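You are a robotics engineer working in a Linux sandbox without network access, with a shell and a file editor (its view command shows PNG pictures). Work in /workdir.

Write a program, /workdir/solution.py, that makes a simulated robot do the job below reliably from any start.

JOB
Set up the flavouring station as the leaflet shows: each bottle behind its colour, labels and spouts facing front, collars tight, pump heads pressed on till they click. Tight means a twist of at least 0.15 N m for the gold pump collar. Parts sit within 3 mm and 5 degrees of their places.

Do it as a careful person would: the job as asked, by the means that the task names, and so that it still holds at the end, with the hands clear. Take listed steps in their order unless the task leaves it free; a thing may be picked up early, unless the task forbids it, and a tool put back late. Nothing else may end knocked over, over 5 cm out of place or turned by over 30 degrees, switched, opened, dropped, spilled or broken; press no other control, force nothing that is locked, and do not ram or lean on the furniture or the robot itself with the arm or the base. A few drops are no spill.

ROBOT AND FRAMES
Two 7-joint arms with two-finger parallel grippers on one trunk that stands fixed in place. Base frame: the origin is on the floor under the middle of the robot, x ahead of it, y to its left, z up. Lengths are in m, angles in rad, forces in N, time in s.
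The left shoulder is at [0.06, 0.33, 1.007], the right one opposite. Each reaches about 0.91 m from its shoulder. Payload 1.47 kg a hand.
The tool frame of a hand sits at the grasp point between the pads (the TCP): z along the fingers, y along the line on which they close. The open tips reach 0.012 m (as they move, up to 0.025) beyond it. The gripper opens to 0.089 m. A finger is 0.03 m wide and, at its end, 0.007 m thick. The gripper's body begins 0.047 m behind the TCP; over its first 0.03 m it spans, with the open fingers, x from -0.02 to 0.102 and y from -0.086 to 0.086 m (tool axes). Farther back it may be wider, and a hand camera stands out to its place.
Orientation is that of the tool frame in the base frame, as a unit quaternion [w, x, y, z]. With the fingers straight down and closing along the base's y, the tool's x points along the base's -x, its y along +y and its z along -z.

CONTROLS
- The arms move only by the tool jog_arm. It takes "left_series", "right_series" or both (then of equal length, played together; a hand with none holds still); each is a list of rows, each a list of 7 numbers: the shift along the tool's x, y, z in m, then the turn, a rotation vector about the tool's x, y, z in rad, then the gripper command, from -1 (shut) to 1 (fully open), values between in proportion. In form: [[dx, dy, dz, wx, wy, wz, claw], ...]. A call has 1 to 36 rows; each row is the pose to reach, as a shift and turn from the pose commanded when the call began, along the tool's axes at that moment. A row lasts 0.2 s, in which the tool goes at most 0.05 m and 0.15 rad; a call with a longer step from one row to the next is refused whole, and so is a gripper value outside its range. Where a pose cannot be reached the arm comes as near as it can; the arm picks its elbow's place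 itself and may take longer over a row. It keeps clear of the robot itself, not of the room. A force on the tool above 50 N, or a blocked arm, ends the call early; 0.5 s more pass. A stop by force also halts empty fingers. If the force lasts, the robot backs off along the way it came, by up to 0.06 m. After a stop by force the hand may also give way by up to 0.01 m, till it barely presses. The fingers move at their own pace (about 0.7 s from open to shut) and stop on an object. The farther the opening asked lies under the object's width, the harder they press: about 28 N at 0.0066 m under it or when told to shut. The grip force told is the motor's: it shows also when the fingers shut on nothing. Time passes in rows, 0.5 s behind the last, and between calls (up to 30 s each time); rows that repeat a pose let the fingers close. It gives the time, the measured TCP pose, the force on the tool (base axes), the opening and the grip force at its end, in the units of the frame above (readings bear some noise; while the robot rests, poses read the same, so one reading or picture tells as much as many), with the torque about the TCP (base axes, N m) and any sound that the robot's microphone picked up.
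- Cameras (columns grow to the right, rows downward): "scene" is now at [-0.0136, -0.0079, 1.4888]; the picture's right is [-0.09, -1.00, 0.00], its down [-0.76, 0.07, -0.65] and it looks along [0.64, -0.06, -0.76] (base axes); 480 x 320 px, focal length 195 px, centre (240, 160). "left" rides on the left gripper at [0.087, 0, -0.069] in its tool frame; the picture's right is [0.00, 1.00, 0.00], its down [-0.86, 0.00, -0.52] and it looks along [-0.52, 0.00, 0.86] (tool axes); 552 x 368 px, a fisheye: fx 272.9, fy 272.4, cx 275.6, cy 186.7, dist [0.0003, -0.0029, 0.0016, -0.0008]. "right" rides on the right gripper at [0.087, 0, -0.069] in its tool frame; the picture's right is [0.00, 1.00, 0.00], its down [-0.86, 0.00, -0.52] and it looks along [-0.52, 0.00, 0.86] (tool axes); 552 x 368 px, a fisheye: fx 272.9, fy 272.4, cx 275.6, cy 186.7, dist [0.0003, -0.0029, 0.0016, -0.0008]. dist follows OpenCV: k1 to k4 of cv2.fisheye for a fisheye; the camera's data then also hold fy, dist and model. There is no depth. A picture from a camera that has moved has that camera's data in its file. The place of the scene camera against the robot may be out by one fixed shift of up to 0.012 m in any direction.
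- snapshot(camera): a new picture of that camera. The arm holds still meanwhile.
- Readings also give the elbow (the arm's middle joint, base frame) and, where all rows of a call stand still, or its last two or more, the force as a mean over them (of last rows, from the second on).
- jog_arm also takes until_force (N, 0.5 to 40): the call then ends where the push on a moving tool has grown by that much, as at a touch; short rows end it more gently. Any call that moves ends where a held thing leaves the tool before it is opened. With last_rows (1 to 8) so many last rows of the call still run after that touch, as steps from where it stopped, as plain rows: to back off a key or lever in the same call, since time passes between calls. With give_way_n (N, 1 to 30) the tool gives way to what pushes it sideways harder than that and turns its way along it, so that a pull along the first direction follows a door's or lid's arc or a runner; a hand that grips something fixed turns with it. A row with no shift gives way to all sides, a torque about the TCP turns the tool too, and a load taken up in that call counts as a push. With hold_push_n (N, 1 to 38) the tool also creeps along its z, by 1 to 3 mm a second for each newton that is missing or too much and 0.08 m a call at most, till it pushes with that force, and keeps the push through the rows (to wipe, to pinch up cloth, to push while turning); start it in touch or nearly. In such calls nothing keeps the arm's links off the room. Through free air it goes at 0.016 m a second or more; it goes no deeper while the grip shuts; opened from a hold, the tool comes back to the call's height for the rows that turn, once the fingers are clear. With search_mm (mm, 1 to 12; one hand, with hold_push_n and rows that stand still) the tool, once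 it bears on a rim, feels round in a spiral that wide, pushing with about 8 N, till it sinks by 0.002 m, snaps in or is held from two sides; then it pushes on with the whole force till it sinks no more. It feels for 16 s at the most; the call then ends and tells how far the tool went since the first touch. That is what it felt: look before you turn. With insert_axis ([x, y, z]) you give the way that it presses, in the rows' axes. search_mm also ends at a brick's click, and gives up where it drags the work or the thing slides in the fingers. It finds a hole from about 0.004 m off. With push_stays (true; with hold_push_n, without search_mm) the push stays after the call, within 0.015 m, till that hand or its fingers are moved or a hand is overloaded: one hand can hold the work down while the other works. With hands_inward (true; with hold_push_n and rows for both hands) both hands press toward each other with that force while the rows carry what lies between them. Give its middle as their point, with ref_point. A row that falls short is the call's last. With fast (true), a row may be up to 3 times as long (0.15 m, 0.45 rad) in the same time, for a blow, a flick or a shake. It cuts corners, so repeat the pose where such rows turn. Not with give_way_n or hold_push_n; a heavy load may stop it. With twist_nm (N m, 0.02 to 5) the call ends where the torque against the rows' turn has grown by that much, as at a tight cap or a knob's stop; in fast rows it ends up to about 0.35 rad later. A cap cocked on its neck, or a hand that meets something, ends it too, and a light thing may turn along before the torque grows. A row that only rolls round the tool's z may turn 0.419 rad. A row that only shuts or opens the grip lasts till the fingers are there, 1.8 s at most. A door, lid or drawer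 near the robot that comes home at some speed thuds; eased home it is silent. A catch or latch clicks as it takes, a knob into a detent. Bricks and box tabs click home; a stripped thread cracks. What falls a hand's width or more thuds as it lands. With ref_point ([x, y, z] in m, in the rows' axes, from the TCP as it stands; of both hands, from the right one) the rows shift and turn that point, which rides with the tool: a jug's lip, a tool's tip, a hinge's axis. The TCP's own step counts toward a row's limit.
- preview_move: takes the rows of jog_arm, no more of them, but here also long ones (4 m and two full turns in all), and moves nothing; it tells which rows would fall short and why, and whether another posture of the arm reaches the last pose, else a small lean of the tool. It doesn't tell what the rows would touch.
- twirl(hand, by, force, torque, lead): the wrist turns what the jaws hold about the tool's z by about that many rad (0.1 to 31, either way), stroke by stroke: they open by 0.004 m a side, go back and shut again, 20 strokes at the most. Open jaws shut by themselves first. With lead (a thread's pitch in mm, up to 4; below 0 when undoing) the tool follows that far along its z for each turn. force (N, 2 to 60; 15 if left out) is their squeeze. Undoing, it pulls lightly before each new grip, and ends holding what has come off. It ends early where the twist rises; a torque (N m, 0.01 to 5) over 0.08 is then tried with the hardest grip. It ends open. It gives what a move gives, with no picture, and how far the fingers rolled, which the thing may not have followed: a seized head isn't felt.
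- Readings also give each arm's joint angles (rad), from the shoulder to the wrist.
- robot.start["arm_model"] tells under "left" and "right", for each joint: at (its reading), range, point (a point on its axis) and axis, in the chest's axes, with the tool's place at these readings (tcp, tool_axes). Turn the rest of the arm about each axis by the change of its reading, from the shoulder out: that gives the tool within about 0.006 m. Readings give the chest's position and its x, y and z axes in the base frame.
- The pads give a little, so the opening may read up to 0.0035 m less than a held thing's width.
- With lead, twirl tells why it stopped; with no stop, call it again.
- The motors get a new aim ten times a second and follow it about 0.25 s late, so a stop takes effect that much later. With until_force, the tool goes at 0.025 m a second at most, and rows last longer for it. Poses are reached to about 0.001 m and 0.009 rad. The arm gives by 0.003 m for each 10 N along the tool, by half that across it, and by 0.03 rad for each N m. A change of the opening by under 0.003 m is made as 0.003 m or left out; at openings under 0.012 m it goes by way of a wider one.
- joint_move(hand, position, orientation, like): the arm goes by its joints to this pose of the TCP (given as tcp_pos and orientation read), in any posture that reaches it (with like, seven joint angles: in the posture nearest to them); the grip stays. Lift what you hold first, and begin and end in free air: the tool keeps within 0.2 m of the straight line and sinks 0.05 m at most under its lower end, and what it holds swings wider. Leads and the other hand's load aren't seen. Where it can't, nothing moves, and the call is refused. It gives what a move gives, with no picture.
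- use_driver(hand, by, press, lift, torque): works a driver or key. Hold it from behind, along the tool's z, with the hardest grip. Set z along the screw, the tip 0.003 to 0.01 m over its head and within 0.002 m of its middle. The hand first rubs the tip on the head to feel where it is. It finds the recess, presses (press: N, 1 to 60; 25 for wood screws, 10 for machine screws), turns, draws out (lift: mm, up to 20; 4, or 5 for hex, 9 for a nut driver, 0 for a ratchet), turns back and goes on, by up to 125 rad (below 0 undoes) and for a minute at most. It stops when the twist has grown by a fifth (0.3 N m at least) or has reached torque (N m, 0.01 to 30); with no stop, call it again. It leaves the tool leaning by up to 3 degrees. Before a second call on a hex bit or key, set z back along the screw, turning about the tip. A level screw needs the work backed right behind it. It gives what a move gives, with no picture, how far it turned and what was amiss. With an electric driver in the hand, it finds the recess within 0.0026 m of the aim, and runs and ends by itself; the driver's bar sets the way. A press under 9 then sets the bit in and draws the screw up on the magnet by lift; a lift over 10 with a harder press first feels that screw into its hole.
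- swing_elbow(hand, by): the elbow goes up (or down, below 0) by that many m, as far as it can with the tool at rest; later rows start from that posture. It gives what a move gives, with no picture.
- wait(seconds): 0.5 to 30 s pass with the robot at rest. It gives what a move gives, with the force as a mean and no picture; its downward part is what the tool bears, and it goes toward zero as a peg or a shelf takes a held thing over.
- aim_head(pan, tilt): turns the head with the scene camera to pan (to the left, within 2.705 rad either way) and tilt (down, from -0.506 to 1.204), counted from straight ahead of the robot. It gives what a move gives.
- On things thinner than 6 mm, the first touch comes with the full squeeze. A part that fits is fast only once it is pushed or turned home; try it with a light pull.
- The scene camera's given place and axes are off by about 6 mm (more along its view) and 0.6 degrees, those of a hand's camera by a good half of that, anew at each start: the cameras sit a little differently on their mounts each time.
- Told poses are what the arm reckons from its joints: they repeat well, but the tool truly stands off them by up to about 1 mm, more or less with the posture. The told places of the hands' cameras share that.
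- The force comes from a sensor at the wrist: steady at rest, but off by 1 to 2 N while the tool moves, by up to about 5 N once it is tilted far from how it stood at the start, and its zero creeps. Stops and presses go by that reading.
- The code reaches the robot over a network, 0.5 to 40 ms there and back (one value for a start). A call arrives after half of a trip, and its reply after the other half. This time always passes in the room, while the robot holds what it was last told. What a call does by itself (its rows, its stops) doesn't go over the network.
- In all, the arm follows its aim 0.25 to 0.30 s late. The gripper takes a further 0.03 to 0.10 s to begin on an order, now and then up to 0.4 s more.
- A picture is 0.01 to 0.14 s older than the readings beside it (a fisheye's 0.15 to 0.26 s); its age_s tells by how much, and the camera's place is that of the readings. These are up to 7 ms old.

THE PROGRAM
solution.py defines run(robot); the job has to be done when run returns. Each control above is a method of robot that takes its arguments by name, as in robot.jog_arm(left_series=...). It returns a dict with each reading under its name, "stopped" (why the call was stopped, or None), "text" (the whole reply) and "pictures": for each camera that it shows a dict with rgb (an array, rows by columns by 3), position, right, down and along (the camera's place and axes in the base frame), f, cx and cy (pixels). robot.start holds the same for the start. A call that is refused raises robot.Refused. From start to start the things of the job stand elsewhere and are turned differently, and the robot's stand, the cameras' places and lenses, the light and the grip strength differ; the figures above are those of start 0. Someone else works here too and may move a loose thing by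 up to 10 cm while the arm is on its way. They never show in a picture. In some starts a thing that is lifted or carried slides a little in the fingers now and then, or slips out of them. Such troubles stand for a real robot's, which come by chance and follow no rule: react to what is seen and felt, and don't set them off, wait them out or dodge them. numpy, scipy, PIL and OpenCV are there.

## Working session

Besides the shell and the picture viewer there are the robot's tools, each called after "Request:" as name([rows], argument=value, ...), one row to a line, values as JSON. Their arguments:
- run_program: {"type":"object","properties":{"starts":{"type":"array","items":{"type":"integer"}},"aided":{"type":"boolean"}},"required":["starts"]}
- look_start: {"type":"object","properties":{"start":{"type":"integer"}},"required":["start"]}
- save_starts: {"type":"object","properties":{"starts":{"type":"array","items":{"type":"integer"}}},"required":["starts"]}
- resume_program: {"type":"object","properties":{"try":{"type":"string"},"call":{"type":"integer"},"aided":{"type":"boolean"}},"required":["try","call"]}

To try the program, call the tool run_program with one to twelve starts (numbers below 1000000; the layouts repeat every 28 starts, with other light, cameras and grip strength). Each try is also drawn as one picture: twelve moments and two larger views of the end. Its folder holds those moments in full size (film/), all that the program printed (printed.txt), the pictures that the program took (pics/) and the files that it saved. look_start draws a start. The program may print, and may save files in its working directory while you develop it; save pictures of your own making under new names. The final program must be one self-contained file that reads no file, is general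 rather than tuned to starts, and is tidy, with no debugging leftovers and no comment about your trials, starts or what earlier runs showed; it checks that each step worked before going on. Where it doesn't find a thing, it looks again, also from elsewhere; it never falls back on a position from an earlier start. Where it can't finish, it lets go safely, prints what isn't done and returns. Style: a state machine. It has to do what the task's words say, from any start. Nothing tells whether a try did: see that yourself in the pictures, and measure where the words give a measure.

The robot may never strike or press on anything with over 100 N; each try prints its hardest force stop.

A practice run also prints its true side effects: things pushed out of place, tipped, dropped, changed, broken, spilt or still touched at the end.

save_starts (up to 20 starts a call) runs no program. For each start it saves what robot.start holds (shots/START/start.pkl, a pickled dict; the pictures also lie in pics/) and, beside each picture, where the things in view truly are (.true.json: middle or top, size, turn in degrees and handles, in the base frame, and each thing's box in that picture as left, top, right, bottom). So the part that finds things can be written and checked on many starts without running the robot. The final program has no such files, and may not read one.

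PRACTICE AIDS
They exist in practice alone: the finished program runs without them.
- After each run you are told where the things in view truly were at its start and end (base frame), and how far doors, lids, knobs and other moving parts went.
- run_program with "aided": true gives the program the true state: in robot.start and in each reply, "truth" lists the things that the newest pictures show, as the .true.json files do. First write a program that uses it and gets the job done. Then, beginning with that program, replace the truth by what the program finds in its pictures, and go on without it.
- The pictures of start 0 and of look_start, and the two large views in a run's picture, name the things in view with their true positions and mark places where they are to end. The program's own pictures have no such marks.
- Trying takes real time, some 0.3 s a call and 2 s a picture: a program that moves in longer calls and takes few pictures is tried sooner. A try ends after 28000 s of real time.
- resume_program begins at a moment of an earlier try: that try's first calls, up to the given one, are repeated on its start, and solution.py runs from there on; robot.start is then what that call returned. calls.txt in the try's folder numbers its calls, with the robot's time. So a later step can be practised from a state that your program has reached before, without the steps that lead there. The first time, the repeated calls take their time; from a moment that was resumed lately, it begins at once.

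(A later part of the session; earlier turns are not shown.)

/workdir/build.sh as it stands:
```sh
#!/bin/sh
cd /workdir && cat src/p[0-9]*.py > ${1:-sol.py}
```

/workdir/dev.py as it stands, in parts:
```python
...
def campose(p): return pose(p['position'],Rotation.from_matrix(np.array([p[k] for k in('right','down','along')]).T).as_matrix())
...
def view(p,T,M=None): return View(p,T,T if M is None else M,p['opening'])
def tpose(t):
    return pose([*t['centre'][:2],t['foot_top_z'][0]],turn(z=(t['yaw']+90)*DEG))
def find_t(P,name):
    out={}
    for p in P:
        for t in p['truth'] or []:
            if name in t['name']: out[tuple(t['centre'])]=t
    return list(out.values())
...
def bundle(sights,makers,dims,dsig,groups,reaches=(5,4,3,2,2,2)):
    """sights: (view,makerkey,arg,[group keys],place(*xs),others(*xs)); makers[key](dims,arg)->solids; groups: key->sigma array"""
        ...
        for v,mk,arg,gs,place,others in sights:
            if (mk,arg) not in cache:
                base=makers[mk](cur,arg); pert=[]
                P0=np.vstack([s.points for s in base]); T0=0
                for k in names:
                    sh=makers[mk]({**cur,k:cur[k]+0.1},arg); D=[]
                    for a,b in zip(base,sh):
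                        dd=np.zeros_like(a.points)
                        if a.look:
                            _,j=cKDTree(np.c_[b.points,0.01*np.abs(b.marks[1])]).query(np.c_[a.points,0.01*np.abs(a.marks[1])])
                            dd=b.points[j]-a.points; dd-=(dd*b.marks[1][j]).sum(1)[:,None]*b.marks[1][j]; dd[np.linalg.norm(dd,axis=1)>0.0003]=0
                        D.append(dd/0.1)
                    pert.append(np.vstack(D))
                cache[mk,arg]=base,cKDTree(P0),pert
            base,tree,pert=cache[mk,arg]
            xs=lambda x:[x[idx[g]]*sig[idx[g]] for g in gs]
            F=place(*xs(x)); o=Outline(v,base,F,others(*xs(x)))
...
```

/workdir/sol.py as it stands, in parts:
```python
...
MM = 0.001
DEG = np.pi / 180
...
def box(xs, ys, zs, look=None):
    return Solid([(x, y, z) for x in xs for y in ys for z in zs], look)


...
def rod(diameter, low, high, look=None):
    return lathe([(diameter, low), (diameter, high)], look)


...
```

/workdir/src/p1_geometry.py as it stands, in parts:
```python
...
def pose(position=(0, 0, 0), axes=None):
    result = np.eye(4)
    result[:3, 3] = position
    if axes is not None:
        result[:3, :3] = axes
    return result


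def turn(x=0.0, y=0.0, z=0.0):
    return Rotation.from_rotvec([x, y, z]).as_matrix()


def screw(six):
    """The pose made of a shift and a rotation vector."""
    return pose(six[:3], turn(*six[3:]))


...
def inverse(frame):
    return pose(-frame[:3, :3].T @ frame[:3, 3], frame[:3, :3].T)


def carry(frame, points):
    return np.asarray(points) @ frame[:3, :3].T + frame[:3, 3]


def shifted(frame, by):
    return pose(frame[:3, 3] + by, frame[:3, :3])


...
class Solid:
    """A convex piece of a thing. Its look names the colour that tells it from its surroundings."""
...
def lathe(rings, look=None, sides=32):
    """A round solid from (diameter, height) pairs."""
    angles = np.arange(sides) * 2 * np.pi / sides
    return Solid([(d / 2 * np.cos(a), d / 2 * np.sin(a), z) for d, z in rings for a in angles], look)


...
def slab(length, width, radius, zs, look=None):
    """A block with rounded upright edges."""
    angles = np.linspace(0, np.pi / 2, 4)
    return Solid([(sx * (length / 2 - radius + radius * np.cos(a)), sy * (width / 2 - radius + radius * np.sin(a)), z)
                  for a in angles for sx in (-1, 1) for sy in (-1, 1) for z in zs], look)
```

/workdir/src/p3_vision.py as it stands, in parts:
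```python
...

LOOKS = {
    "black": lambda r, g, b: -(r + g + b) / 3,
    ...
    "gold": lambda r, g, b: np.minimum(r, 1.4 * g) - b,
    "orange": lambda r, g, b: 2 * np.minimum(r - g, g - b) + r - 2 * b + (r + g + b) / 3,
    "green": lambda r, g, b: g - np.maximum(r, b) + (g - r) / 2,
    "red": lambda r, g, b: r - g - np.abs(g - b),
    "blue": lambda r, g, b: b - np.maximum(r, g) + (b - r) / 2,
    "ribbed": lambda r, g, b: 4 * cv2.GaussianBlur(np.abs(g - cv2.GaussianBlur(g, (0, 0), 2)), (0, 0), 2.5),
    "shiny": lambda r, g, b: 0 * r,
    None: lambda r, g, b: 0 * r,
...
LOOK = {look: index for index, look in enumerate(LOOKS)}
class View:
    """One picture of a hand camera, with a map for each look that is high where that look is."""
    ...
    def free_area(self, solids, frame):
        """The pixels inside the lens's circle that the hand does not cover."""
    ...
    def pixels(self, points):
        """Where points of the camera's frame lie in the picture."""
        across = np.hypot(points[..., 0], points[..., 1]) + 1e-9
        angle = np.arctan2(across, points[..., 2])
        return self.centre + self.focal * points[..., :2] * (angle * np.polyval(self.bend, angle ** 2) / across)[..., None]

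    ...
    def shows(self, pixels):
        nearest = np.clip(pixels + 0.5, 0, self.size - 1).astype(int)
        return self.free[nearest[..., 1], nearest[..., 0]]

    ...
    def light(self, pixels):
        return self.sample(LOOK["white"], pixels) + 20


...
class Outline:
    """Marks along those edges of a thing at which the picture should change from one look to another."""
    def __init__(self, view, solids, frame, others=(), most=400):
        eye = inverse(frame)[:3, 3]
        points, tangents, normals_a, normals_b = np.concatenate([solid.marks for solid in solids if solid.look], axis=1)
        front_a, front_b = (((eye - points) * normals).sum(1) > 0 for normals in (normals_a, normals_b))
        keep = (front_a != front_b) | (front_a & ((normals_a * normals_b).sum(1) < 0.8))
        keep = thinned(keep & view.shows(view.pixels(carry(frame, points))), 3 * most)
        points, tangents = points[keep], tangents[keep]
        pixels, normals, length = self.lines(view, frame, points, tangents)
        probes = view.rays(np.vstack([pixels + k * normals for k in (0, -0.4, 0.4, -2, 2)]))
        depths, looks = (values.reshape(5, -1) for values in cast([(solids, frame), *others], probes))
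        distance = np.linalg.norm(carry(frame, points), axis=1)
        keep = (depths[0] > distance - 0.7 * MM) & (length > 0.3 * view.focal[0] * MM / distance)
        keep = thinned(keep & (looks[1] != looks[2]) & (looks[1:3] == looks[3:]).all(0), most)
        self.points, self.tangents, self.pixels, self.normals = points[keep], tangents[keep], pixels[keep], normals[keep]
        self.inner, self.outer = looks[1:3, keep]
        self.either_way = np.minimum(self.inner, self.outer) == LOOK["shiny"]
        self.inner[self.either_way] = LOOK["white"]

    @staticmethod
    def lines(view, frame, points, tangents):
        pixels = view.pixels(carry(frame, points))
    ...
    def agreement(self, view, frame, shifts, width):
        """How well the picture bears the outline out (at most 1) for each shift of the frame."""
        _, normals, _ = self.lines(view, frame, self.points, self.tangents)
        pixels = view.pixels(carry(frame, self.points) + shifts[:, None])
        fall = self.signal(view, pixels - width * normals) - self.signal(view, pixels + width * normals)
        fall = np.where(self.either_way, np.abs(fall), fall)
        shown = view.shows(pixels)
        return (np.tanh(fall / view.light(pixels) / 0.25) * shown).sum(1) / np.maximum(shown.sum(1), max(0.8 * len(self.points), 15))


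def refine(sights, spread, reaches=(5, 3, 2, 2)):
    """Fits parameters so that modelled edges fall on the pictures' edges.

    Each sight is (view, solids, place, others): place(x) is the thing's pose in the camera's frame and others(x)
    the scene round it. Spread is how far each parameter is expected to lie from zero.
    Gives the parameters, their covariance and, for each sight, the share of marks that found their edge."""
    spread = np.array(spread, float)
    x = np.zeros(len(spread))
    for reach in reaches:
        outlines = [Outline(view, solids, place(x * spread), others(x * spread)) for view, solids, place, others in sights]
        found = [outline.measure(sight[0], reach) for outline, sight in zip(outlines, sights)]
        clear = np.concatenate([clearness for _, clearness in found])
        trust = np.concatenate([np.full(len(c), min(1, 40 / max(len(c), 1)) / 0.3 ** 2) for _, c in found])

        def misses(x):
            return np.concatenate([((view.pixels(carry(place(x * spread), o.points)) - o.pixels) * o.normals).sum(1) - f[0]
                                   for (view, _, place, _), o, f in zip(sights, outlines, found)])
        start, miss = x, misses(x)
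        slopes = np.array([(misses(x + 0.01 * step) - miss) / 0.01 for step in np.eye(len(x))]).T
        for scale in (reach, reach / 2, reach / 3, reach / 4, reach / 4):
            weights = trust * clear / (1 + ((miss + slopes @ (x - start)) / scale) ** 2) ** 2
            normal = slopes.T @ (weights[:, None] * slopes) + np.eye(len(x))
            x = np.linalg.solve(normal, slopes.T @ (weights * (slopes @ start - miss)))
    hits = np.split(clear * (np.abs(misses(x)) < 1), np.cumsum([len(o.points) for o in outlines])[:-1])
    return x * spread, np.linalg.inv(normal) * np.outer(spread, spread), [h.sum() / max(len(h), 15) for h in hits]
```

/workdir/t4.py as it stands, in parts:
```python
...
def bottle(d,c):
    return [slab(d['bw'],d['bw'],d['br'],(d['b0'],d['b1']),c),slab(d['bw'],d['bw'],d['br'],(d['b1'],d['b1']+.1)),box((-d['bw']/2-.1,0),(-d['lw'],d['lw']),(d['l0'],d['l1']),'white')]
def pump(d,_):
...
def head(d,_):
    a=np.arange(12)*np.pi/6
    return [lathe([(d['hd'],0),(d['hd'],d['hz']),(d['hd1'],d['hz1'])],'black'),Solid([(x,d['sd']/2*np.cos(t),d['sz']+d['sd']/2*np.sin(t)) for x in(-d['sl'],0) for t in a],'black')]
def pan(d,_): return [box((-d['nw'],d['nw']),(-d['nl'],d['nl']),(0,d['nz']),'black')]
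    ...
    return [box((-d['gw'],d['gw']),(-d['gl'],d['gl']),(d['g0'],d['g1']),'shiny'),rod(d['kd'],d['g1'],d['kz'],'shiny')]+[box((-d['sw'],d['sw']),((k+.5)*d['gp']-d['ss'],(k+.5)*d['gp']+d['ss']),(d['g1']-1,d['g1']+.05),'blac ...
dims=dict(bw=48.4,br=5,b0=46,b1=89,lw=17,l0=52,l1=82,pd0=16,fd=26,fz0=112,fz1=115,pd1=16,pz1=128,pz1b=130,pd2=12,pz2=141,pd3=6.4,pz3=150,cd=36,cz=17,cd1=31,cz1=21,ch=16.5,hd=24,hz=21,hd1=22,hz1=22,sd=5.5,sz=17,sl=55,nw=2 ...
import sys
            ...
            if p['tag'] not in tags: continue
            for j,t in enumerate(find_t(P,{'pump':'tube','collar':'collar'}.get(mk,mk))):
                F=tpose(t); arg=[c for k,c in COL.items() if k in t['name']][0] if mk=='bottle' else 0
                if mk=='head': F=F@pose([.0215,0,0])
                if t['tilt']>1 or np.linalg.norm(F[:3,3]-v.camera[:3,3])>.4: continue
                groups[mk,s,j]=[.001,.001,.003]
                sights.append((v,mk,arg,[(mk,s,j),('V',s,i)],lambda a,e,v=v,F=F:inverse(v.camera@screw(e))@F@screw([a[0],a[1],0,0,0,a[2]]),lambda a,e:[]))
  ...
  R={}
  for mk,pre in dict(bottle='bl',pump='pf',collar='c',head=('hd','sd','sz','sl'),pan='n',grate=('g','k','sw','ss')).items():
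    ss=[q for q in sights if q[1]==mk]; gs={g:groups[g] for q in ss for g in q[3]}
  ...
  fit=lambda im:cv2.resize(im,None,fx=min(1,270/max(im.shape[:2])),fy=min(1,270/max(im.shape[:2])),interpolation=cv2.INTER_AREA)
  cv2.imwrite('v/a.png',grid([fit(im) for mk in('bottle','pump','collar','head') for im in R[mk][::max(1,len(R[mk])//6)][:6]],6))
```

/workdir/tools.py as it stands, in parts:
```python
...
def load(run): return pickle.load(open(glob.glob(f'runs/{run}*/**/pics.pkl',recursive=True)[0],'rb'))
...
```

View /workdir/v/a.png

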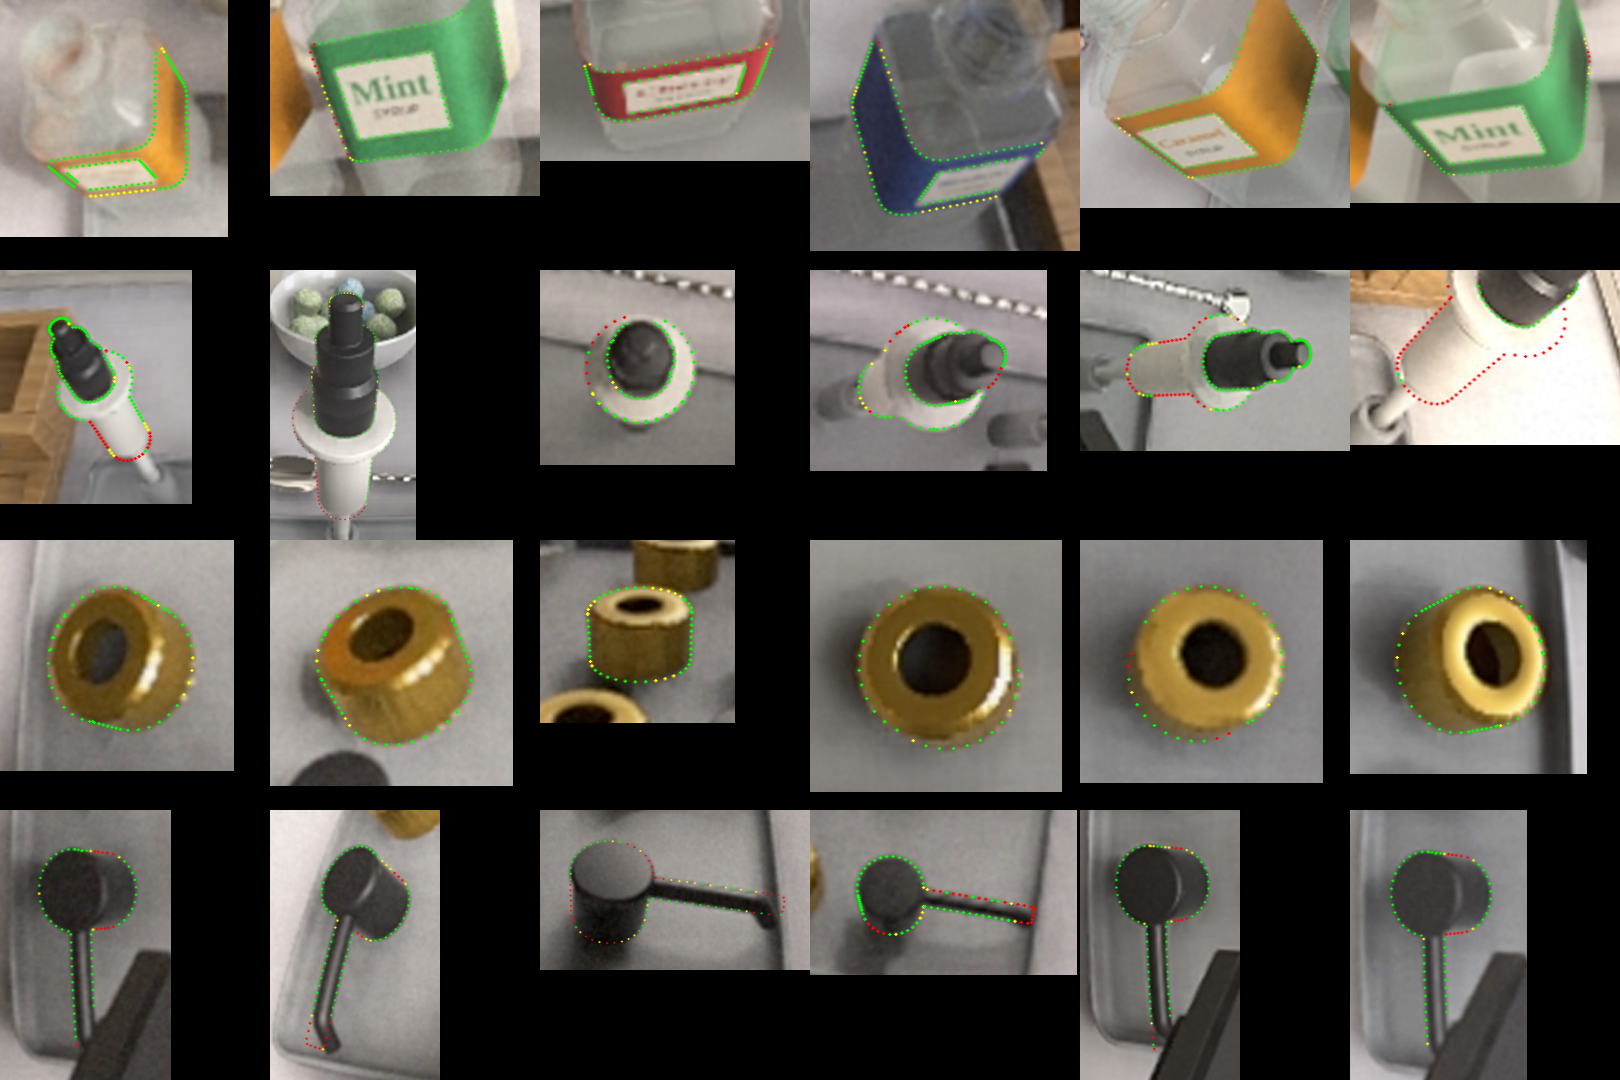

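```bash
cd /workdir && sed -i 's/np.concatenate(\[solid.marks for solid in solids if solid.look\], axis=1)/np.concatenate([solid.marks for solid in solids], axis=1)/' src/p3_vision.py && sed -i 's/                        if a.look:/                        if True:/' dev.py && ./build.sh && python3 - <<'EOF'
s=open('t4.py').read()
s=s.replace("box((-d['bw']/2-.1,0)","box((-d['lo'],0)").replace("dims=dict(bw=48.4,br=5,b0=46,b1=89,lw=17,l0=52,l1=82,","dims=dict(bw=48.2,lo=24.6,br=7.6,b0=44.4,b1=88.4,lw=15.2,l0=52.8,l1=79.5,hd0=22,hs=12,sz1=14,")
s=s.replace("return [lathe([(d['hd'],0),(d['hd'],d['hz']),(d['hd1'],d['hz1'])],'black'),Solid([(x,d['sd']/2*np.cos(t),d['sz']+d['sd']/2*np.sin(t)) for x in(-d['sl'],0) for t in a],'black')]",
"return [rod(d['hd0'],0,d['hs'],'black'),lathe([(d['hd'],d['hs']),(d['hd'],d['hz']),(d['hd']-2,d['hz1'])],'black'),Solid([(x,d['sd']/2*np.cos(t),z+d['sd']/2*np.sin(t)) for x,z in((-48,d['sz1']),(0,d['sz'])) for t in a],'black'),box((-56,-46),(-3.3,3.3),(4,17))]")
s=s.replace("for j,t in enumerate(find_t(P,{'pump':'tube','collar':'collar'}.get(mk,mk))):","for j,t in enumerate(find_t(P,{'pump':'tube','head':'collar'}.get(mk,mk))):").replace("F=F@pose([.0215,0,0])","F=pose(F[:3,3],tpose(find_t(P,'head')[0])[:3,:3])@pose([-.0455,0,0])")
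s=s.replace("dict(bottle='bl',pump='pf',collar='c',head=('hd','sd','sz','sl'),pan='n',grate=('g','k','sw','ss'))","dict(bottle='bl',collar='c',head=('hd','sd','sz','hs'))").replace("for mk in('bottle','pump','collar','head') for im in R[mk][::max(1,len(R[mk])//6)][:6]","for mk in('collar','head') for im in R[mk][::max(1,len(R[mk])//12)][:12]").replace("groups[mk,s,j]=[.001,.001,.003]","groups[mk,s,j]=[.0005,.001,.01]")
open('t4.py','w').write(s)
EOF
time python3 t4.py
```

```text
{'bw': '47.89±0.05', 'lo': '24.07±0.03', 'br': '7.72±0.05', 'b0': '44.95±0.05', 'b1': '88.78±0.03', 'lw': '15.18±0.02', 'l0': '53.30±0.07', 'l1': '79.91±0.06'}
{'bottle': (np.float64(0.18), np.float64(0.97))}
bottle 80 dev from truth mean [-0.52  0.16  1.29] sd [0.27 0.47 4.68]
{'cd': '35.42±0.04', 'cz': '19.16±0.06', 'cd1': '30.84±0.22', 'ch': '16.21±0.03'}
{'collar': (np.float64(0.25), np.float64(0.96))}
collar 34 dev from truth mean [-0.13  0.06  0.25] sd [0.25 0.61 0.62]
{'hd0': '23.32±0.05', 'hs': '20.08±0.23', 'sz1': '15.40±0.11', 'hd': '25.72±0.04', 'sd': '6.69±0.03', 'sz': '17.37±0.12'}
{'head': (np.float64(0.21), np.float64(0.89))}
head 35 dev from truth mean [-0.27  0.16  3.17] sd [0.23 0.53 7.79]
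real	0m29.013s
user	0m24.897s
sys	0m4.108s
```

View /workdir/v/a.png

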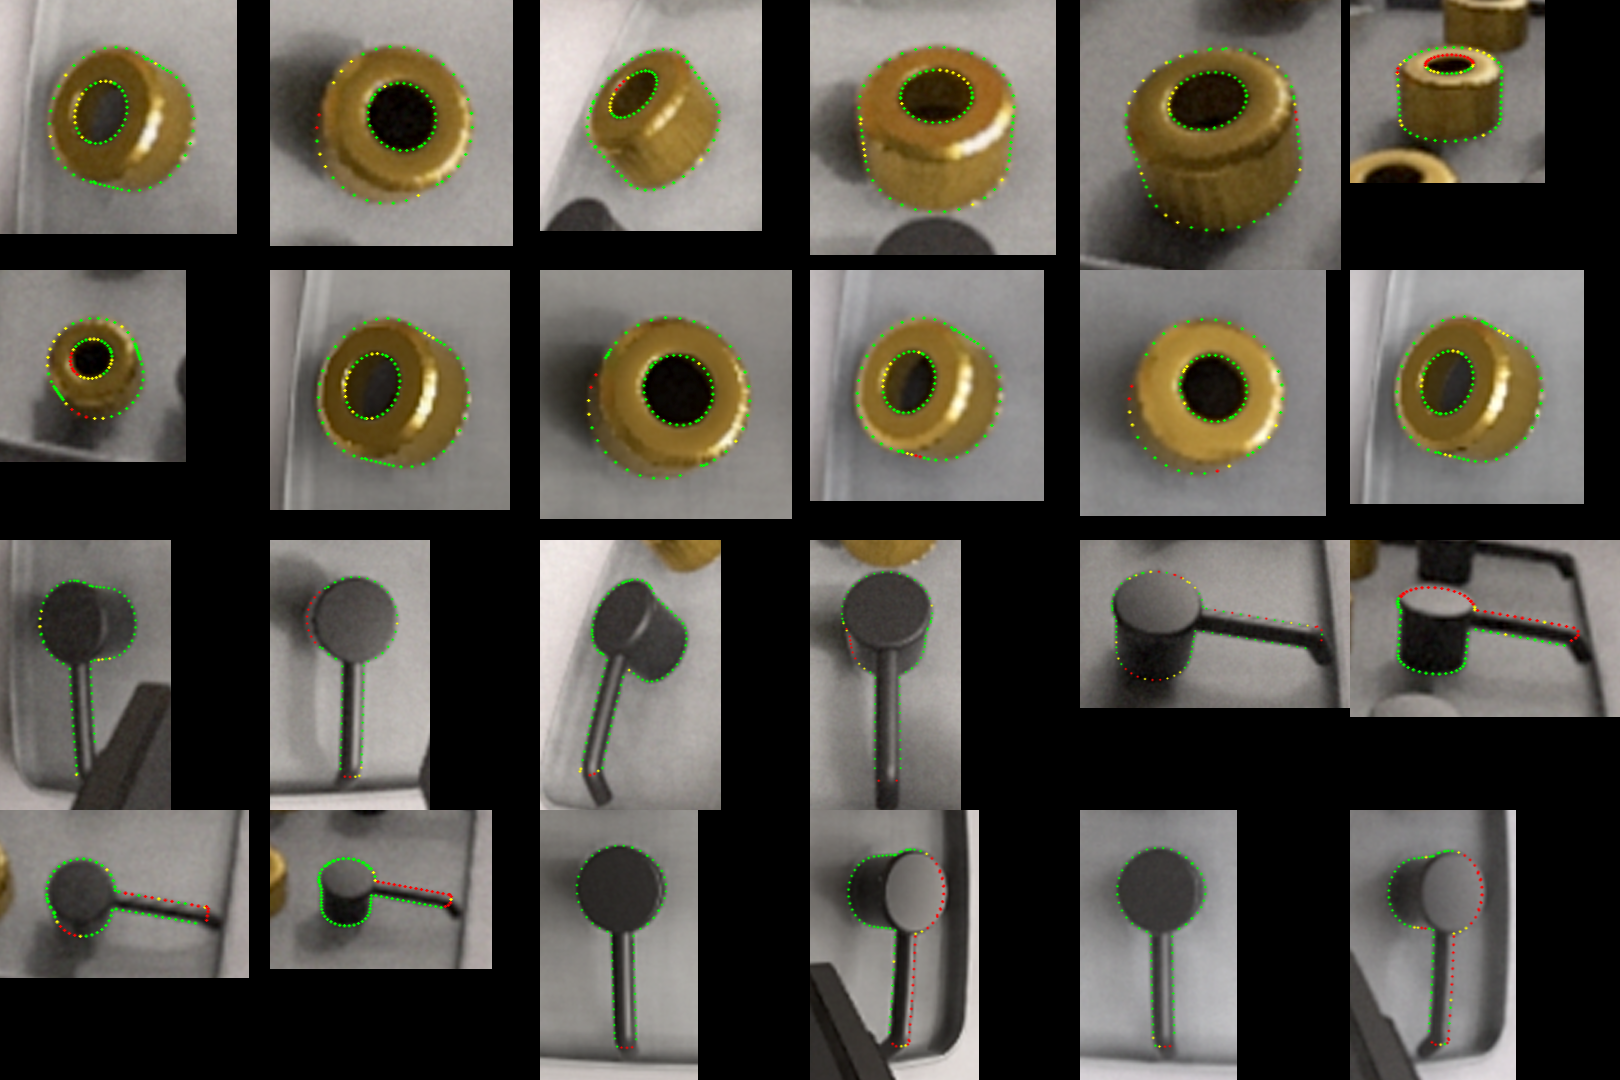

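```bash
cd /workdir && cat > src/p2_shapes.py <<'EOF'


# Every thing has its origin under its middle, z up and x pointing away from the robot once it is in its place.
POCKETS = {"orange": 99, "green": 33, "red": -33, "blue": -99}

STAND = [box((-72, 72), (-138, 138), (0, 19), "wood"), box((2.3, 71.7), (-138, 138), (19, 46), "wood")]
STAND += [box((2.1, 10.9), (y - 17, y + 17), (31, 46.2), colour) for colour, y in POCKETS.items()]
PAN = [box((-25.9, 25.9), (-124.9, 124.9), (0, 16), "black")]
GRATE = [box((-22.2, 22.2), (-121.5, 121.5), (4, 10.5), "shiny"), rod(13, 10.5, 25, "shiny")]
GRATE += [box((-19.3, 19.3), (8 * k + 1.8, 8 * k + 6.2), (9, 10.55), "black") for k in range(-15, 15)]
GRATE_FROM_AFAR = [box((-22, 22), (-121, 121), (4, 10.5), "ribbed")]
BOTTLES = {colour: [slab(48.2, 48.2, 7.7, (45, 88.8), colour), slab(48.2, 48.2, 7.7, (88.8, 88.9)),
                    box((-24.3, 0), (-15.2, 15.2), (53.3, 79.9), "white")] for colour in POCKETS}
PUMP = [rod(26.7, 113.2, 115.8, "white"), rod(15.7, 115.8, 130, "black"), rod(12.8, 130, 140.6, "black"),
        rod(6.6, 140.6, 150, "black")]
COLLAR = [lathe([(35.5, 0), (35.5, 19), (31, 21)], "gold"), rod(16.2, 20, 21.1)]
HEAD = [rod(23.4, 0, 20, "black"), rod(25.5, 20, 22, "black"), box((-56, -46), (-3.3, 3.3), (6, 18)),
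        Solid([(x, 3.3 * np.cos(a), z + 3.3 * np.sin(a)) for x, z in ((-48, 15.4), (0, 17.4))
               for a in np.arange(12) * np.pi / 6], "black")]


def finger_tip(opening):
    """How far the finger tips stand out beyond the TCP."""
    return np.sqrt(0.055 ** 2 - (opening / 2 - 0.0089) ** 2) - 0.03004


@lru_cache(None)
def hand_shape(opening):
    """The fingers and their links in the tool frame."""
    inner, tip = opening / 2 / MM, finger_tip(opening) / MM
    solids = []
    for side in (-1, 1):
        def piece(half, outline, look=None):
            return Solid([(x, side * (inner + y), tip + z) for x in (-half, half) for y, z in outline], look)
        solids += [piece(13.8, [(-0.2, -3.2), (1.8, -3.2), (1.8, -38.8), (-0.2, -38.8)], "black"),
                   piece(14.5, [(1.8, -2.1), (7.9, -2.1), (9.4, -40.8), (1.8, -40.8)], "black"),
                   piece(19, [(3, -41), (16, -40), (19, -48), (33, -57), (35, -66), (3, -66)])]
    return solids
EOF
python3 - <<'EOF'
s=open('/workdir/src/p3_vision.py').read()
s+='''

def sweep(view, solids, frame, radius, step, turns=(0,), others=()):
    """Tries a thing at level shifts and turns round a pose; gives the agreement and the pose of the best."""
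    to_camera = inverse(view.camera)
    outline = Outline(view, solids, to_camera @ frame, [(s, to_camera @ f) for s, f in others], most=90)
    if len(outline.points) < 10:
        return 0.0, frame
    grid = np.arange(-radius, radius + step / 2, step)
    shifts = np.array([(x, y, 0) for x in grid for y in grid])
    width = max(1.2, 0.7 * step * view.focal[0] / np.linalg.norm(frame[:3, 3] - view.camera[:3, 3]))
    frames = [pose(frame[:3, 3], turn(z=angle) @ frame[:3, :3]) for angle in turns]
    scores = np.array([outline.agreement(view, to_camera @ f, shifts @ to_camera[:3, :3].T, width) for f in frames])
    which, where = np.unravel_index(scores.argmax(), scores.shape)
    return scores[which, where], shifted(frames[which], shifts[where])


def fit(views, solids, frame, spread, others=(), reaches=(4, 3, 2, 2), middle=(0, 0, 0)):
    """Settles a thing on the pictures' edges; gives the share of its edges found, and its pose.
    Spread is how far it may shift along and turn about its own axes, at its middle."""
    def moved(x):
        return frame @ pose(middle) @ screw(x) @ pose(np.negative(middle))
    sights = [(view, solids, lambda x, c=inverse(view.camera): c @ moved(x),
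               [(s, inverse(view.camera) @ f) for s, f in others]) for view in views]
    x, _, shares = refine(sights, spread, reaches)
    return max(shares), moved(x)
'''
s=s.replace("Outline(view, solids, place(x * spread), others(x * spread))","Outline(view, solids, place(x * spread), others)").replace("and others(x)\n    the scene","and others\n    the scene")
open('/workdir/src/p3_vision.py','w').write(s)
EOF
./build.sh
cat > t5.py <<'EOF'
from dev import *
import time,sys
MO=pickle.load(open('v/mounts.pkl','rb'))
def search(v,solids,centre,half,step,cell,turns,n=6):
    out=[]
    for x in np.arange(-half[0]+cell,half[0],2*cell):
        for y in np.arange(-half[1]+cell,half[1],2*cell):
            for t0,ts in turns:
                out.append(sweep(v,solids,pose(np.add(centre,[x,y,0]),turn(z=t0*DEG)),cell,step,np.array(ts)*DEG))
    out.sort(key=lambda a:-a[0]); res=[]
    for sc,F in out:
        if all(np.linalg.norm(F[:3,3]-G[:3,3])>.02 for _,G in res): res.append((sc,F))
    return res[:n]
COL=dict(caramel='orange',mint='green',cherry='red',blueberry='blue')
for s in (0,3,5,7,10,14):
    P=load('010_start%d'%s); St=tpose(find_t(P,'stand')[0]); c=St[:3,3]
    L=view(P[1],*MO[s,'left']); R=view(P[2],*MO[s,'right']); V3=view(P[3],*MO[s,'left'])
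    jobs=[('stand',V3,STAND,[.69,0,.75],(.2,.3),.008,.05,[(0,range(-12,13,4))],2),
      ('pan',R,PAN,c+[-.09,-.3,.004],(.15,.2),.005,.05,[(0,range(-12,13,3))],2),
      ('grate',R,GRATE_FROM_AFAR,c+[-.15,-.27,.011],(.15,.2),.006,.05,[(0,range(-24,25,4))],2),
      ('tube',R,PUMP,c+[-.03,-.3,.004],(.12,.21),.003,.03,[(0,[0])],6),
      ('collar',L,COLLAR,c+[-.07,.3,.004],(.15,.21),.004,.03,[(0,[0])],6),
      ('head',L,HEAD,c+[-.1,.3,.004],(.15,.21),.003,.03,[(0,[-8,0,8])],6)]+[(k,L,BOTTLES[col],c+[-.03,.3,.004],(.15,.21),.004,.03,[(0,[-8,0,8])],2) for k,col in COL.items()]
    for name,v,solids,cen,half,step,cell,turns,n in jobs:
        t=time.time(); res=search(v,solids,cen,half,step,cell,turns,n); t=time.time()-t
        T=[tpose(q) for q in find_t(P,name if name!='head' else 'collar')]
        if name=='head': T=[pose(F[:3,3],tpose(find_t(P,'head')[0])[:3,:3])@pose([-.0455,0,0]) for F in T]
        line=[]
        for sc,F in res:
            sh,G=fit([v],solids,F,[.004,.004,1e-5,1e-5,1e-5,.1]) if name!='grate' else (0,F)
            ag=sweep(v,solids,G,0,.001)[0]
            d=min(np.linalg.norm(G[:2,3]-q[:2,3]) for q in T)*1e3
            line.append('%.2f/%.2f/%.2f:%s'%(sc,sh,ag,'%.1f'%d if d<30 else 'X'))
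        print(s,name,'%.1fs'%t,*line)
EOF
python3 t5.py
```

```text
0 stand 0.9s 0.93/0.94/0.89:0.8 0.55/0.06/0.07:X
0 pan 1.7s 0.98/0.94/0.93:0.8 0.68/0.90/0.78:X
0 grate 1.9s 0.84/0.00/0.48:X 0.82/0.00/0.52:X
0 tube 0.6s 0.85/0.87/0.81:0.3 0.82/0.92/0.88:0.5 0.70/0.85/0.74:0.1 0.50/0.73/0.55:0.5 0.44/0.41/0.39:X 0.38/0.44/0.40:X
0 collar 0.3s 0.98/0.76/0.95:0.9 0.98/0.95/0.94:0.4 0.96/0.91/0.90:0.5 0.96/1.00/0.90:0.5 0.49/0.30/0.38:X 0.38/0.35/0.31:X
0 head 1.1s 0.89/0.94/0.86:1.2 0.88/0.72/0.76:1.3 0.87/0.90/0.84:1.1 0.55/0.46/0.49:X 0.53/0.44/0.44:X 0.50/0.39/0.51:X
0 caramel 0.9s 1.00/0.99/0.99:1.2 0.91/0.90/0.89:X
0 mint 0.8s 0.65/0.97/0.86:0.9 0.59/0.27/0.21:X
0 cherry 1.1s 0.77/0.88/0.79:1.0 0.61/0.29/0.25:X
0 blueberry 0.8s 0.70/0.80/0.67:1.0 0.62/0.32/0.24:X
3 stand 1.5s 0.96/0.98/0.89:1.0 0.37/0.25/0.21:X
3 pan 1.9s 0.95/0.74/0.92:0.5 0.72/0.80/0.71:X
3 grate 2.0s 0.83/0.00/0.50:2.8 0.75/0.00/0.37:X
3 tube 0.7s 0.78/0.84/0.77:2.5 0.73/0.83/0.73:1.9 0.73/0.83/0.72:1.8 0.72/0.82/0.75:1.7 0.55/0.40/0.52:X 0.43/0.46/0.36:X
3 collar 0.4s 0.99/0.98/0.96:0.1 0.98/1.00/0.94:0.1 0.96/0.93/0.92:0.7 0.96/1.00/0.94:0.8 0.44/0.23/0.31:X 0.33/0.34/0.29:X
3 head 1.6s 0.97/0.88/0.87:0.7 0.93/0.94/0.89:1.1 0.90/0.80/0.86:1.0 0.89/0.94/0.88:1.1 0.59/0.38/0.46:X 0.56/0.44/0.36:X
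3 caramel 1.3s 0.99/1.00/1.00:0.7 0.97/0.96/0.92:X
3 mint 1.2s 0.68/0.99/0.88:0.6 0.52/0.30/0.10:X
3 cherry 0.9s 0.90/0.96/0.83:0.8 0.54/0.29/0.22:X
3 blueberry 0.9s 0.83/0.98/0.80:1.0 0.59/0.28/0.40:X
5 stand 1.4s 0.90/0.94/0.87:0.2 0.37/0.40/0.24:X
5 pan 2.0s 0.96/0.88/0.92:1.0 0.80/0.71/0.74:19.5
5 grate 2.0s 0.91/0.00/0.56:4.0 0.76/0.00/0.46:X
5 tube 0.6s 0.83/0.90/0.82:0.6 0.73/0.83/0.72:0.3 0.71/0.86/0.76:0.5 0.50/0.36/0.49:10.3 0.49/0.32/0.45:X 0.41/0.37/0.39:X
5 collar 0.3s 0.99/0.70/0.97:0.8 0.99/0.86/0.96:0.6 0.98/0.83/0.95:0.5 0.97/0.89/0.95:0.9 0.43/0.25/0.30:X 0.33/0.25/0.28:X
5 head 1.2s 0.90/0.87/0.86:0.7 0.88/0.93/0.86:0.9 0.87/0.93/0.88:0.8 0.52/0.44/0.45:X 0.49/0.39/0.43:X 0.48/0.38/0.53:X
5 caramel 0.7s 1.00/0.98/0.99:0.6 0.96/0.87/0.87:X
5 mint 0.8s 0.64/0.98/0.83:0.6 0.56/0.22/0.16:X
5 cherry 0.7s 0.86/0.89/0.79:0.7 0.56/0.25/0.21:X
5 blueberry 0.8s 0.80/0.86/0.78:0.7 0.65/0.27/0.21:X
7 stand 1.1s 0.94/0.97/0.88:1.7 0.37/0.18/0.15:X
7 pan 1.6s 0.99/0.91/0.95:0.1 0.55/0.34/0.36:X
7 grate 1.8s 0.86/0.00/0.27:2.2 0.83/0.00/0.31:X
7 tube 0.5s 0.85/0.90/0.81:0.5 0.83/0.93/0.87:0.6 0.70/0.86/0.74:0.6 0.55/0.71/0.53:0.8 0.50/0.45/0.46:X 0.39/0.50/0.39:X
7 collar 0.3s 0.99/0.99/0.96:0.7 0.98/0.95/0.96:0.7 0.98/0.97/0.95:0.9 0.97/0.95/0.93:0.7 0.43/0.25/0.31:X 0.36/0.38/0.25:X
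7 head 1.1s 0.90/0.95/0.90:1.7 0.85/0.93/0.87:1.1 0.83/0.95/0.89:1.2 0.54/0.45/0.51:X 0.51/0.49/0.48:X 0.49/0.41/0.43:X
7 caramel 0.9s 0.98/0.98/1.00:1.0 0.92/0.85/0.92:X
7 mint 0.6s 0.61/0.97/0.85:1.5 0.59/0.29/0.21:X
7 cherry 0.7s 0.82/0.96/0.86:0.9 0.58/0.29/0.24:X
7 blueberry 0.7s 0.65/0.94/0.78:0.3 0.65/0.35/0.26:X
10 stand 1.0s 0.92/0.92/0.87:1.0 0.39/0.22/0.20:X
10 pan 2.0s 0.98/0.90/0.96:1.0 0.53/0.33/0.42:X
10 grate 1.6s 0.72/0.00/0.43:X 0.71/0.00/0.39:2.0
10 tube 0.5s 0.77/0.80/0.71:0.2 0.76/0.80/0.75:0.5 0.66/0.74/0.66:0.1 0.50/0.40/0.52:X 0.44/0.36/0.43:16.2 0.41/0.44/0.36:X
10 collar 0.3s 0.99/0.71/0.95:0.7 0.96/0.66/0.91:0.4 0.96/0.89/0.90:2.0 0.93/0.79/0.88:1.4 0.61/0.38/0.40:26.6 0.42/0.20/0.31:X
10 head 1.0s 0.89/0.94/0.87:1.7 0.87/0.84/0.82:1.2 0.82/0.68/0.70:1.7 0.72/0.43/0.66:X 0.65/0.35/0.53:X 0.58/0.47/0.55:X
10 caramel 0.7s 0.94/0.98/0.98:2.0 0.89/0.48/0.39:X
10 mint 0.8s 0.70/0.19/0.12:X 0.62/0.90/0.74:1.4
10 cherry 1.0s 0.74/0.93/0.88:0.8 0.61/0.17/0.18:X
10 blueberry 0.8s 0.77/0.22/0.23:X 0.63/0.78/0.63:1.5
14 stand 1.4s 0.89/0.97/0.88:0.5 0.39/0.22/0.20:X
14 pan 1.5s 0.94/0.89/0.94:1.7 0.79/0.71/0.75:19.5
14 grate 1.6s 0.91/0.00/0.47:6.1 0.78/0.00/0.34:X
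14 tube 0.5s 0.78/0.88/0.81:0.9 0.77/0.84/0.79:1.2 0.75/0.89/0.74:1.1 0.55/0.69/0.52:0.6 0.53/0.44/0.47:X 0.42/0.35/0.34:X
14 collar 0.3s 0.99/1.00/0.96:0.8 0.99/0.89/0.96:0.6 0.98/0.91/0.94:0.2 0.98/1.00/0.96:0.3 0.47/0.27/0.35:X 0.33/0.30/0.26:X
14 head 1.1s 0.95/0.99/0.91:0.9 0.91/0.94/0.89:1.0 0.88/0.79/0.84:0.9 0.88/0.94/0.88:0.8 0.53/0.45/0.47:X 0.50/0.42/0.48:X
14 caramel 0.6s 1.00/1.00/1.00:0.9 0.92/0.94/0.92:X
14 mint 0.8s 0.73/0.98/0.89:0.7 0.51/0.30/0.11:X
14 cherry 1.0s 0.83/0.95/0.83:0.9 0.53/0.30/0.18:X
14 blueberry 1.0s 0.82/0.91/0.79:0.8 0.57/0.26/0.27:X
```

```bash
cd /workdir
python3 - <<'EOF'
s=open('/workdir/src/p3_vision.py').read()
s=s.replace('''    "orange": lambda r, g, b: 2 * np.minimum(r - g, g - b) + r - 2 * b + (r + g + b) / 3,
''','''    "orange": lambda r, g, b: 3 * np.minimum(r - g, g - b),
''')
s=s.replace('''    "ribbed": lambda r, g, b: 4 * cv2.GaussianBlur(np.abs(g - cv2.GaussianBlur(g, (0, 0), 2)), (0, 0), 2.5),
''','''    "ribbed": lambda r, g, b: ribs(g),
''')
s=s.replace('''LOOKS = {''','''def ribs(grey):
    """High where fine stripes cover an area, low at single edges."""
    ripple = cv2.GaussianBlur(np.abs(grey - cv2.GaussianBlur(grey, (0, 0), 2)), (0, 0), 1.5)
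    return cv2.medianBlur((150 * np.tanh(ripple / 10)).astype(np.uint8), 25).astype(np.float32)


LOOKS = {''')
s=s.replace('''        self.inner[self.either_way] = LOOK["white"]
''','''        self.inner[self.either_way] = LOOK["white"]
        crowding = np.exp(6 * ((self.normals @ self.normals.T) ** 2 - 1)).sum(1) ** -0.6
        self.weights = crowding / crowding.sum() * min(1, len(keep) / 15)
''')
s=s.replace('''        shown = view.shows(pixels)
        return (np.tanh(fall / view.light(pixels) / 0.25) * shown).sum(1) / np.maximum(shown.sum(1), max(0.8 * len(self.points), 15))
''','''        shown = view.shows(pixels) * self.weights
        return (np.tanh(fall / view.light(pixels) / 0.2) * shown).sum(1) / np.maximum(shown.sum(1), 0.8)
''')
s=s.replace("[h.sum() / max(len(h), 15) for h in hits]","[h @ o.weights for h, o in zip(hits, outlines)]")
open('/workdir/src/p3_vision.py','w').write(s)
s=open('/workdir/src/p2_shapes.py').read()
s=s.replace('''STAND += [box((2.1, 10.9), (y - 17, y + 17), (31, 46.2), colour) for colour, y in POCKETS.items()]''','''STAND += [box((2.1, 10.9), (y - 17, y + 17), (31, 46.2), colour) for colour, y in POCKETS.items()]''')
open('/workdir/src/p2_shapes.py','w').write(s)
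s=open('/workdir/t5.py').read()
s=s.replace("    for name,v,solids,cen,half,step,cell,turns,n in jobs:\n","    for name,v,solids,cen,half,step,cell,turns,n in jobs:\n        if name not in sys.argv: continue\n").replace("[(0,range(-24,25,4))],2)","[(0,range(-24,25,4))],3)")
open('/workdir/t5.py','w').write(s)
EOF
./build.sh; python3 t5.py stand pan grate caramel 2>&1 | sort -k2,2 -s
cat > t6.py <<'EOF'
from dev import *
import copy
L=[]
for s in range(40):
  st=pickle.load(open(f'shots/{s}/start.pkl','rb'))
  for h in('left','right'):
    p=st['pictures'][h]; q=st[h+'_orientation']; T=inverse(pose(st[h+'_tcp_pos'],Rotation.from_quat([*q[1:],q[0]]).as_matrix()))@campose(p)
    v=View(p,T,T,0.0888); v.free=v.free_area([],0); H=hand_shape(0.0888)
    o=Outline(v,H,inverse(T)); sh=np.array([(x,y,z) for x in np.arange(-9,9.1,1.5) for y in np.arange(-9,9.1,1.5) for z in np.arange(-15,15.1,3)])*MM
    a=o.agreement(v,inverse(T),sh,2.5); F=shifted(inverse(T),sh[a.argmax()])
    x,C,sc=refine([(v,H,lambda x:shifted(F,x),[])],[.003]*3,(4,3,2,2))
    if sc[0]>.7: L.append(-(sh[a.argmax()]+x)*1e3)
L=np.array(L); print(len(L),L.mean(0),L.std(0),np.abs(L).max(0))
st=pickle.load(open('shots/0/start.pkl','rb')); print([j['range'] for j in st['arm_model']['left']['joints']] if 'joints' in st['arm_model']['left'] else st['arm_model']['left'])
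EOF
python3 t6.py
```

```text
0 caramel 1.0s 1.00/0.99/0.98:1.2 0.73/0.42/0.39:X
3 caramel 0.8s 0.99/1.00/0.99:0.7 0.76/0.27/0.28:X
5 caramel 0.7s 0.99/0.96/0.98:0.5 0.77/0.42/0.37:X
7 caramel 0.7s 0.98/0.98/0.99:1.0 0.75/0.32/0.41:X
10 caramel 1.0s 0.96/1.00/0.97:1.9 0.80/0.28/0.30:X
14 caramel 1.0s 1.00/1.00/1.00:0.9 0.74/0.20/-0.09:X
0 grate 1.9s 0.75/0.00/0.47:23.0 0.52/0.00/0.21:X 0.51/0.00/0.26:X
3 grate 1.8s 0.86/0.00/0.46:4.5 0.64/0.00/0.67:X 0.62/0.00/0.19:X
5 grate 1.4s 0.79/0.00/0.43:11.7 0.58/0.00/0.33:X 0.56/0.00/0.32:X
7 grate 1.3s 0.96/0.00/0.56:5.4 0.81/0.00/0.23:X 0.62/0.00/0.21:X
10 grate 1.9s 0.83/0.00/0.50:6.3 0.46/0.00/0.22:24.7 0.44/0.00/0.22:X
14 grate 1.9s 0.95/0.00/0.47:6.1 0.82/0.00/0.28:X 0.75/0.00/0.37:X
0 pan 2.1s 0.99/0.96/0.97:0.8 0.65/0.86/0.78:X
3 pan 1.8s 0.97/0.77/0.96:0.5 0.67/0.82/0.69:X
5 pan 1.3s 0.98/0.90/0.96:1.0 0.75/0.87/0.72:X
7 pan 1.3s 1.00/0.93/0.98:0.1 0.60/0.34/0.41:X
10 pan 1.9s 0.99/0.92/0.98:1.0 0.54/0.24/0.31:X
14 pan 1.9s 0.96/0.91/0.97:1.7 0.73/0.65/0.66:19.5
0 stand 1.2s 0.95/0.93/0.91:0.8 0.70/0.03/0.07:X
3 stand 1.2s 0.97/0.98/0.90:1.0 0.37/0.21/0.21:X
5 stand 0.9s 0.94/0.94/0.89:0.2 0.44/0.17/0.22:24.7
7 stand 0.9s 0.94/0.94/0.91:1.7 0.38/0.14/0.16:X
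10 stand 1.3s 0.92/0.92/0.88:1.0 0.41/0.25/0.19:X
14 stand 1.4s 0.90/0.97/0.90:0.5 0.38/0.18/0.19:X
39 [-0.22 -0.01  0.25] [1.88 1.83 3.64] [5.32 4.68 9.59]
{'at': [0.67265, -0.32481, -0.25918, 2.08637, -0.08325, 1.37096, -2.69845], 'range': [[-3.05433, 3.05433], [-2.02458, 2.05949], [-3.05433, 3.05433], [-0.05236, 3.15905], [-3.05433, 3.05433], [-1.65806, 3.10669], [-3.05433, 3.05433]], 'point': [[0.06, 0.33, 0.0], [0.06, 0.33, 0.0], [-0.0131, 0.3883, 0.2777], [0.0329, 0.3688, 0.2939], [0.3528, 0.2242, 0.3015], [0.3528, 0.2242, 0.3015], [0.4214, 0.1916, 0.2044]], 'axis': [[0.0, 0.0, -1.0], [0.6231, 0.7822, 0.0], [0.2496, -0.1988, -0.9477], [0.4123, 0.9074, -0.0818], [-0.8854, 0.4202, 0.1988], [0.4287, 0.9035, -0.0002], [0.0003, 0.0001, 1.0]], 'slides': [False, False, False, False, False, False, False], 'tcp': [0.4213, 0.1916, 0.0547], 'tool_axes': [[-1.0, 0.0, 0.0003], [0.0, 1.0, -0.0001], [-0.0003, -0.0001, -1.0]]}
```

```bash
cd /workdir && cat > t7.py <<'EOF'
from dev import *
MO=pickle.load(open('v/mounts.pkl','rb'))
def stand(d,_):
    return [box((-72,72),(-138,138),(0,19),'wood'),box((2.3,71.7),(-138,138),(19,46),'wood')]+[box((2.1,10.9),(y-17,y+17),(31,46.2),c) for c,y in POCKETS.items()]
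def holes(d,_):
    return [box((d['x0'],d['x1']),(y-d['w'],y+d['w']),(45.4,45.5),'black') for y in POCKETS.values()]+[box((d['r0'],d['r1']),(-d['rw'],d['rw']),(18.4,18.5),'black')]
dims=dict(x0=12.5,x1=62.5,w=25,r0=-58,r1=-4,rw=126)
sights=[];groups={}
for s in (0,3,5,7,10,14):
    P=load('010_start%d'%s); St=tpose(find_t(P,'stand')[0])
    for i,p in enumerate(P):
        if p['tag']!='stand': continue
        v=view(p,*MO[s,p['cam']]); groups['V',s,i]=[.002]*3+[.003]*3
        for mk in('stand','holes'): sights.append((v,mk,0,[('V',s,i)],lambda e,v=v,St=St:inverse(v.camera@screw(e))@St,lambda e:[]))
D,X=bundle(sights,dict(stand=stand,holes=holes),dims,{k:2 for k in dims},groups,(3,2,2))
ims=[]
for k in (4*8+2*1,4*8+12,4*8+28):
    v,_,_,gs,pl,_=sights[k]; F=pl(X[gs[0]])
    def od(z,x0,x1):
        u=np.arange(145,55,-1/6); w=np.arange(x1,x0,-1/6); Q=np.stack(np.broadcast_arrays(w[:,None],u[None],z),-1)*MM
        q=v.pixels(carry(F,Q)).astype(np.float32); im=cv2.remap(np.ascontiguousarray(v.rgb[:,:,::-1]),q[...,0],q[...,1],cv2.INTER_CUBIC); im=cv2.convertScaleAbs(im,alpha=1.4)
        for x in ((13,63) if z>30 else (-58,-4)): cv2.line(im,(200,int((x1-x)*6)),(260,int((x1-x)*6)),(255,255,0)); 
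        for y in ((124,74) if z>30 else (126,)): cv2.line(im,(int((145-y)*6),200),(int((145-y)*6),260),(255,255,0))
        return im
    ims.append(np.vstack([od(46,0,76),od(19,-76,4)]))
cv2.imwrite('v/a.png',np.hstack(ims))
EOF
python3 t7.py; for r in 006 007 009; do python3 -c "
from dev import *
P=load('$r'); print([(t['name'][:9],t['centre'][:2],t['yaw']) for t in P[-1]['truth'] if abs(t['centre'][1]+.095)<.14 and t['centre'][0]>.59][:8])"; done
```

```text
{'x0': '13.33±0.02', 'x1': '63.01±0.03', 'w': '24.59±0.02', 'r0': '-59.49±0.02', 'r1': '-5.47±0.05', 'rw': '125.93±0.05'}
{'stand': (np.float64(0.14), np.float64(0.92)), 'holes': (np.float64(0.17), np.float64(0.95))}
[('oak syrup', [0.64, -0.095], -90.0), ('square ca', [0.678, 0.004], -90.0), ('square mi', [0.678, -0.062], -90.0), ('square ch', [0.678, -0.128], -89.0), ('square bl', [0.678, -0.194], -89.0), ('black dri', [0.609, -0.095], -90.0), ('steel dri', [0.61, -0.095], -90.0)]
[('oak syrup', [0.64, -0.095], -90.0), ('square ca', [0.677, 0.004], -90.0), ('square mi', [0.678, -0.062], -90.0), ('square ch', [0.678, -0.128], -89.0), ('square bl', [0.678, -0.194], -89.0), ('dip tube ', [0.677, 0.004], -89.0), ('dip tube ', [0.677, -0.061], -90.0), ('dip tube ', [0.678, -0.128], -90.0)]
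[('oak syrup', [0.64, -0.095], -90.0), ('square ca', [0.678, 0.003], -90.0), ('square mi', [0.678, -0.062], -90.0), ('square ch', [0.678, -0.128], -89.0), ('square bl', [0.678, -0.194], -89.0), ('dip tube ', [0.678, 0.003], -90.0), ('dip tube ', [0.677, -0.061], -90.0), ('dip tube ', [0.678, -0.128], -90.0)]
```

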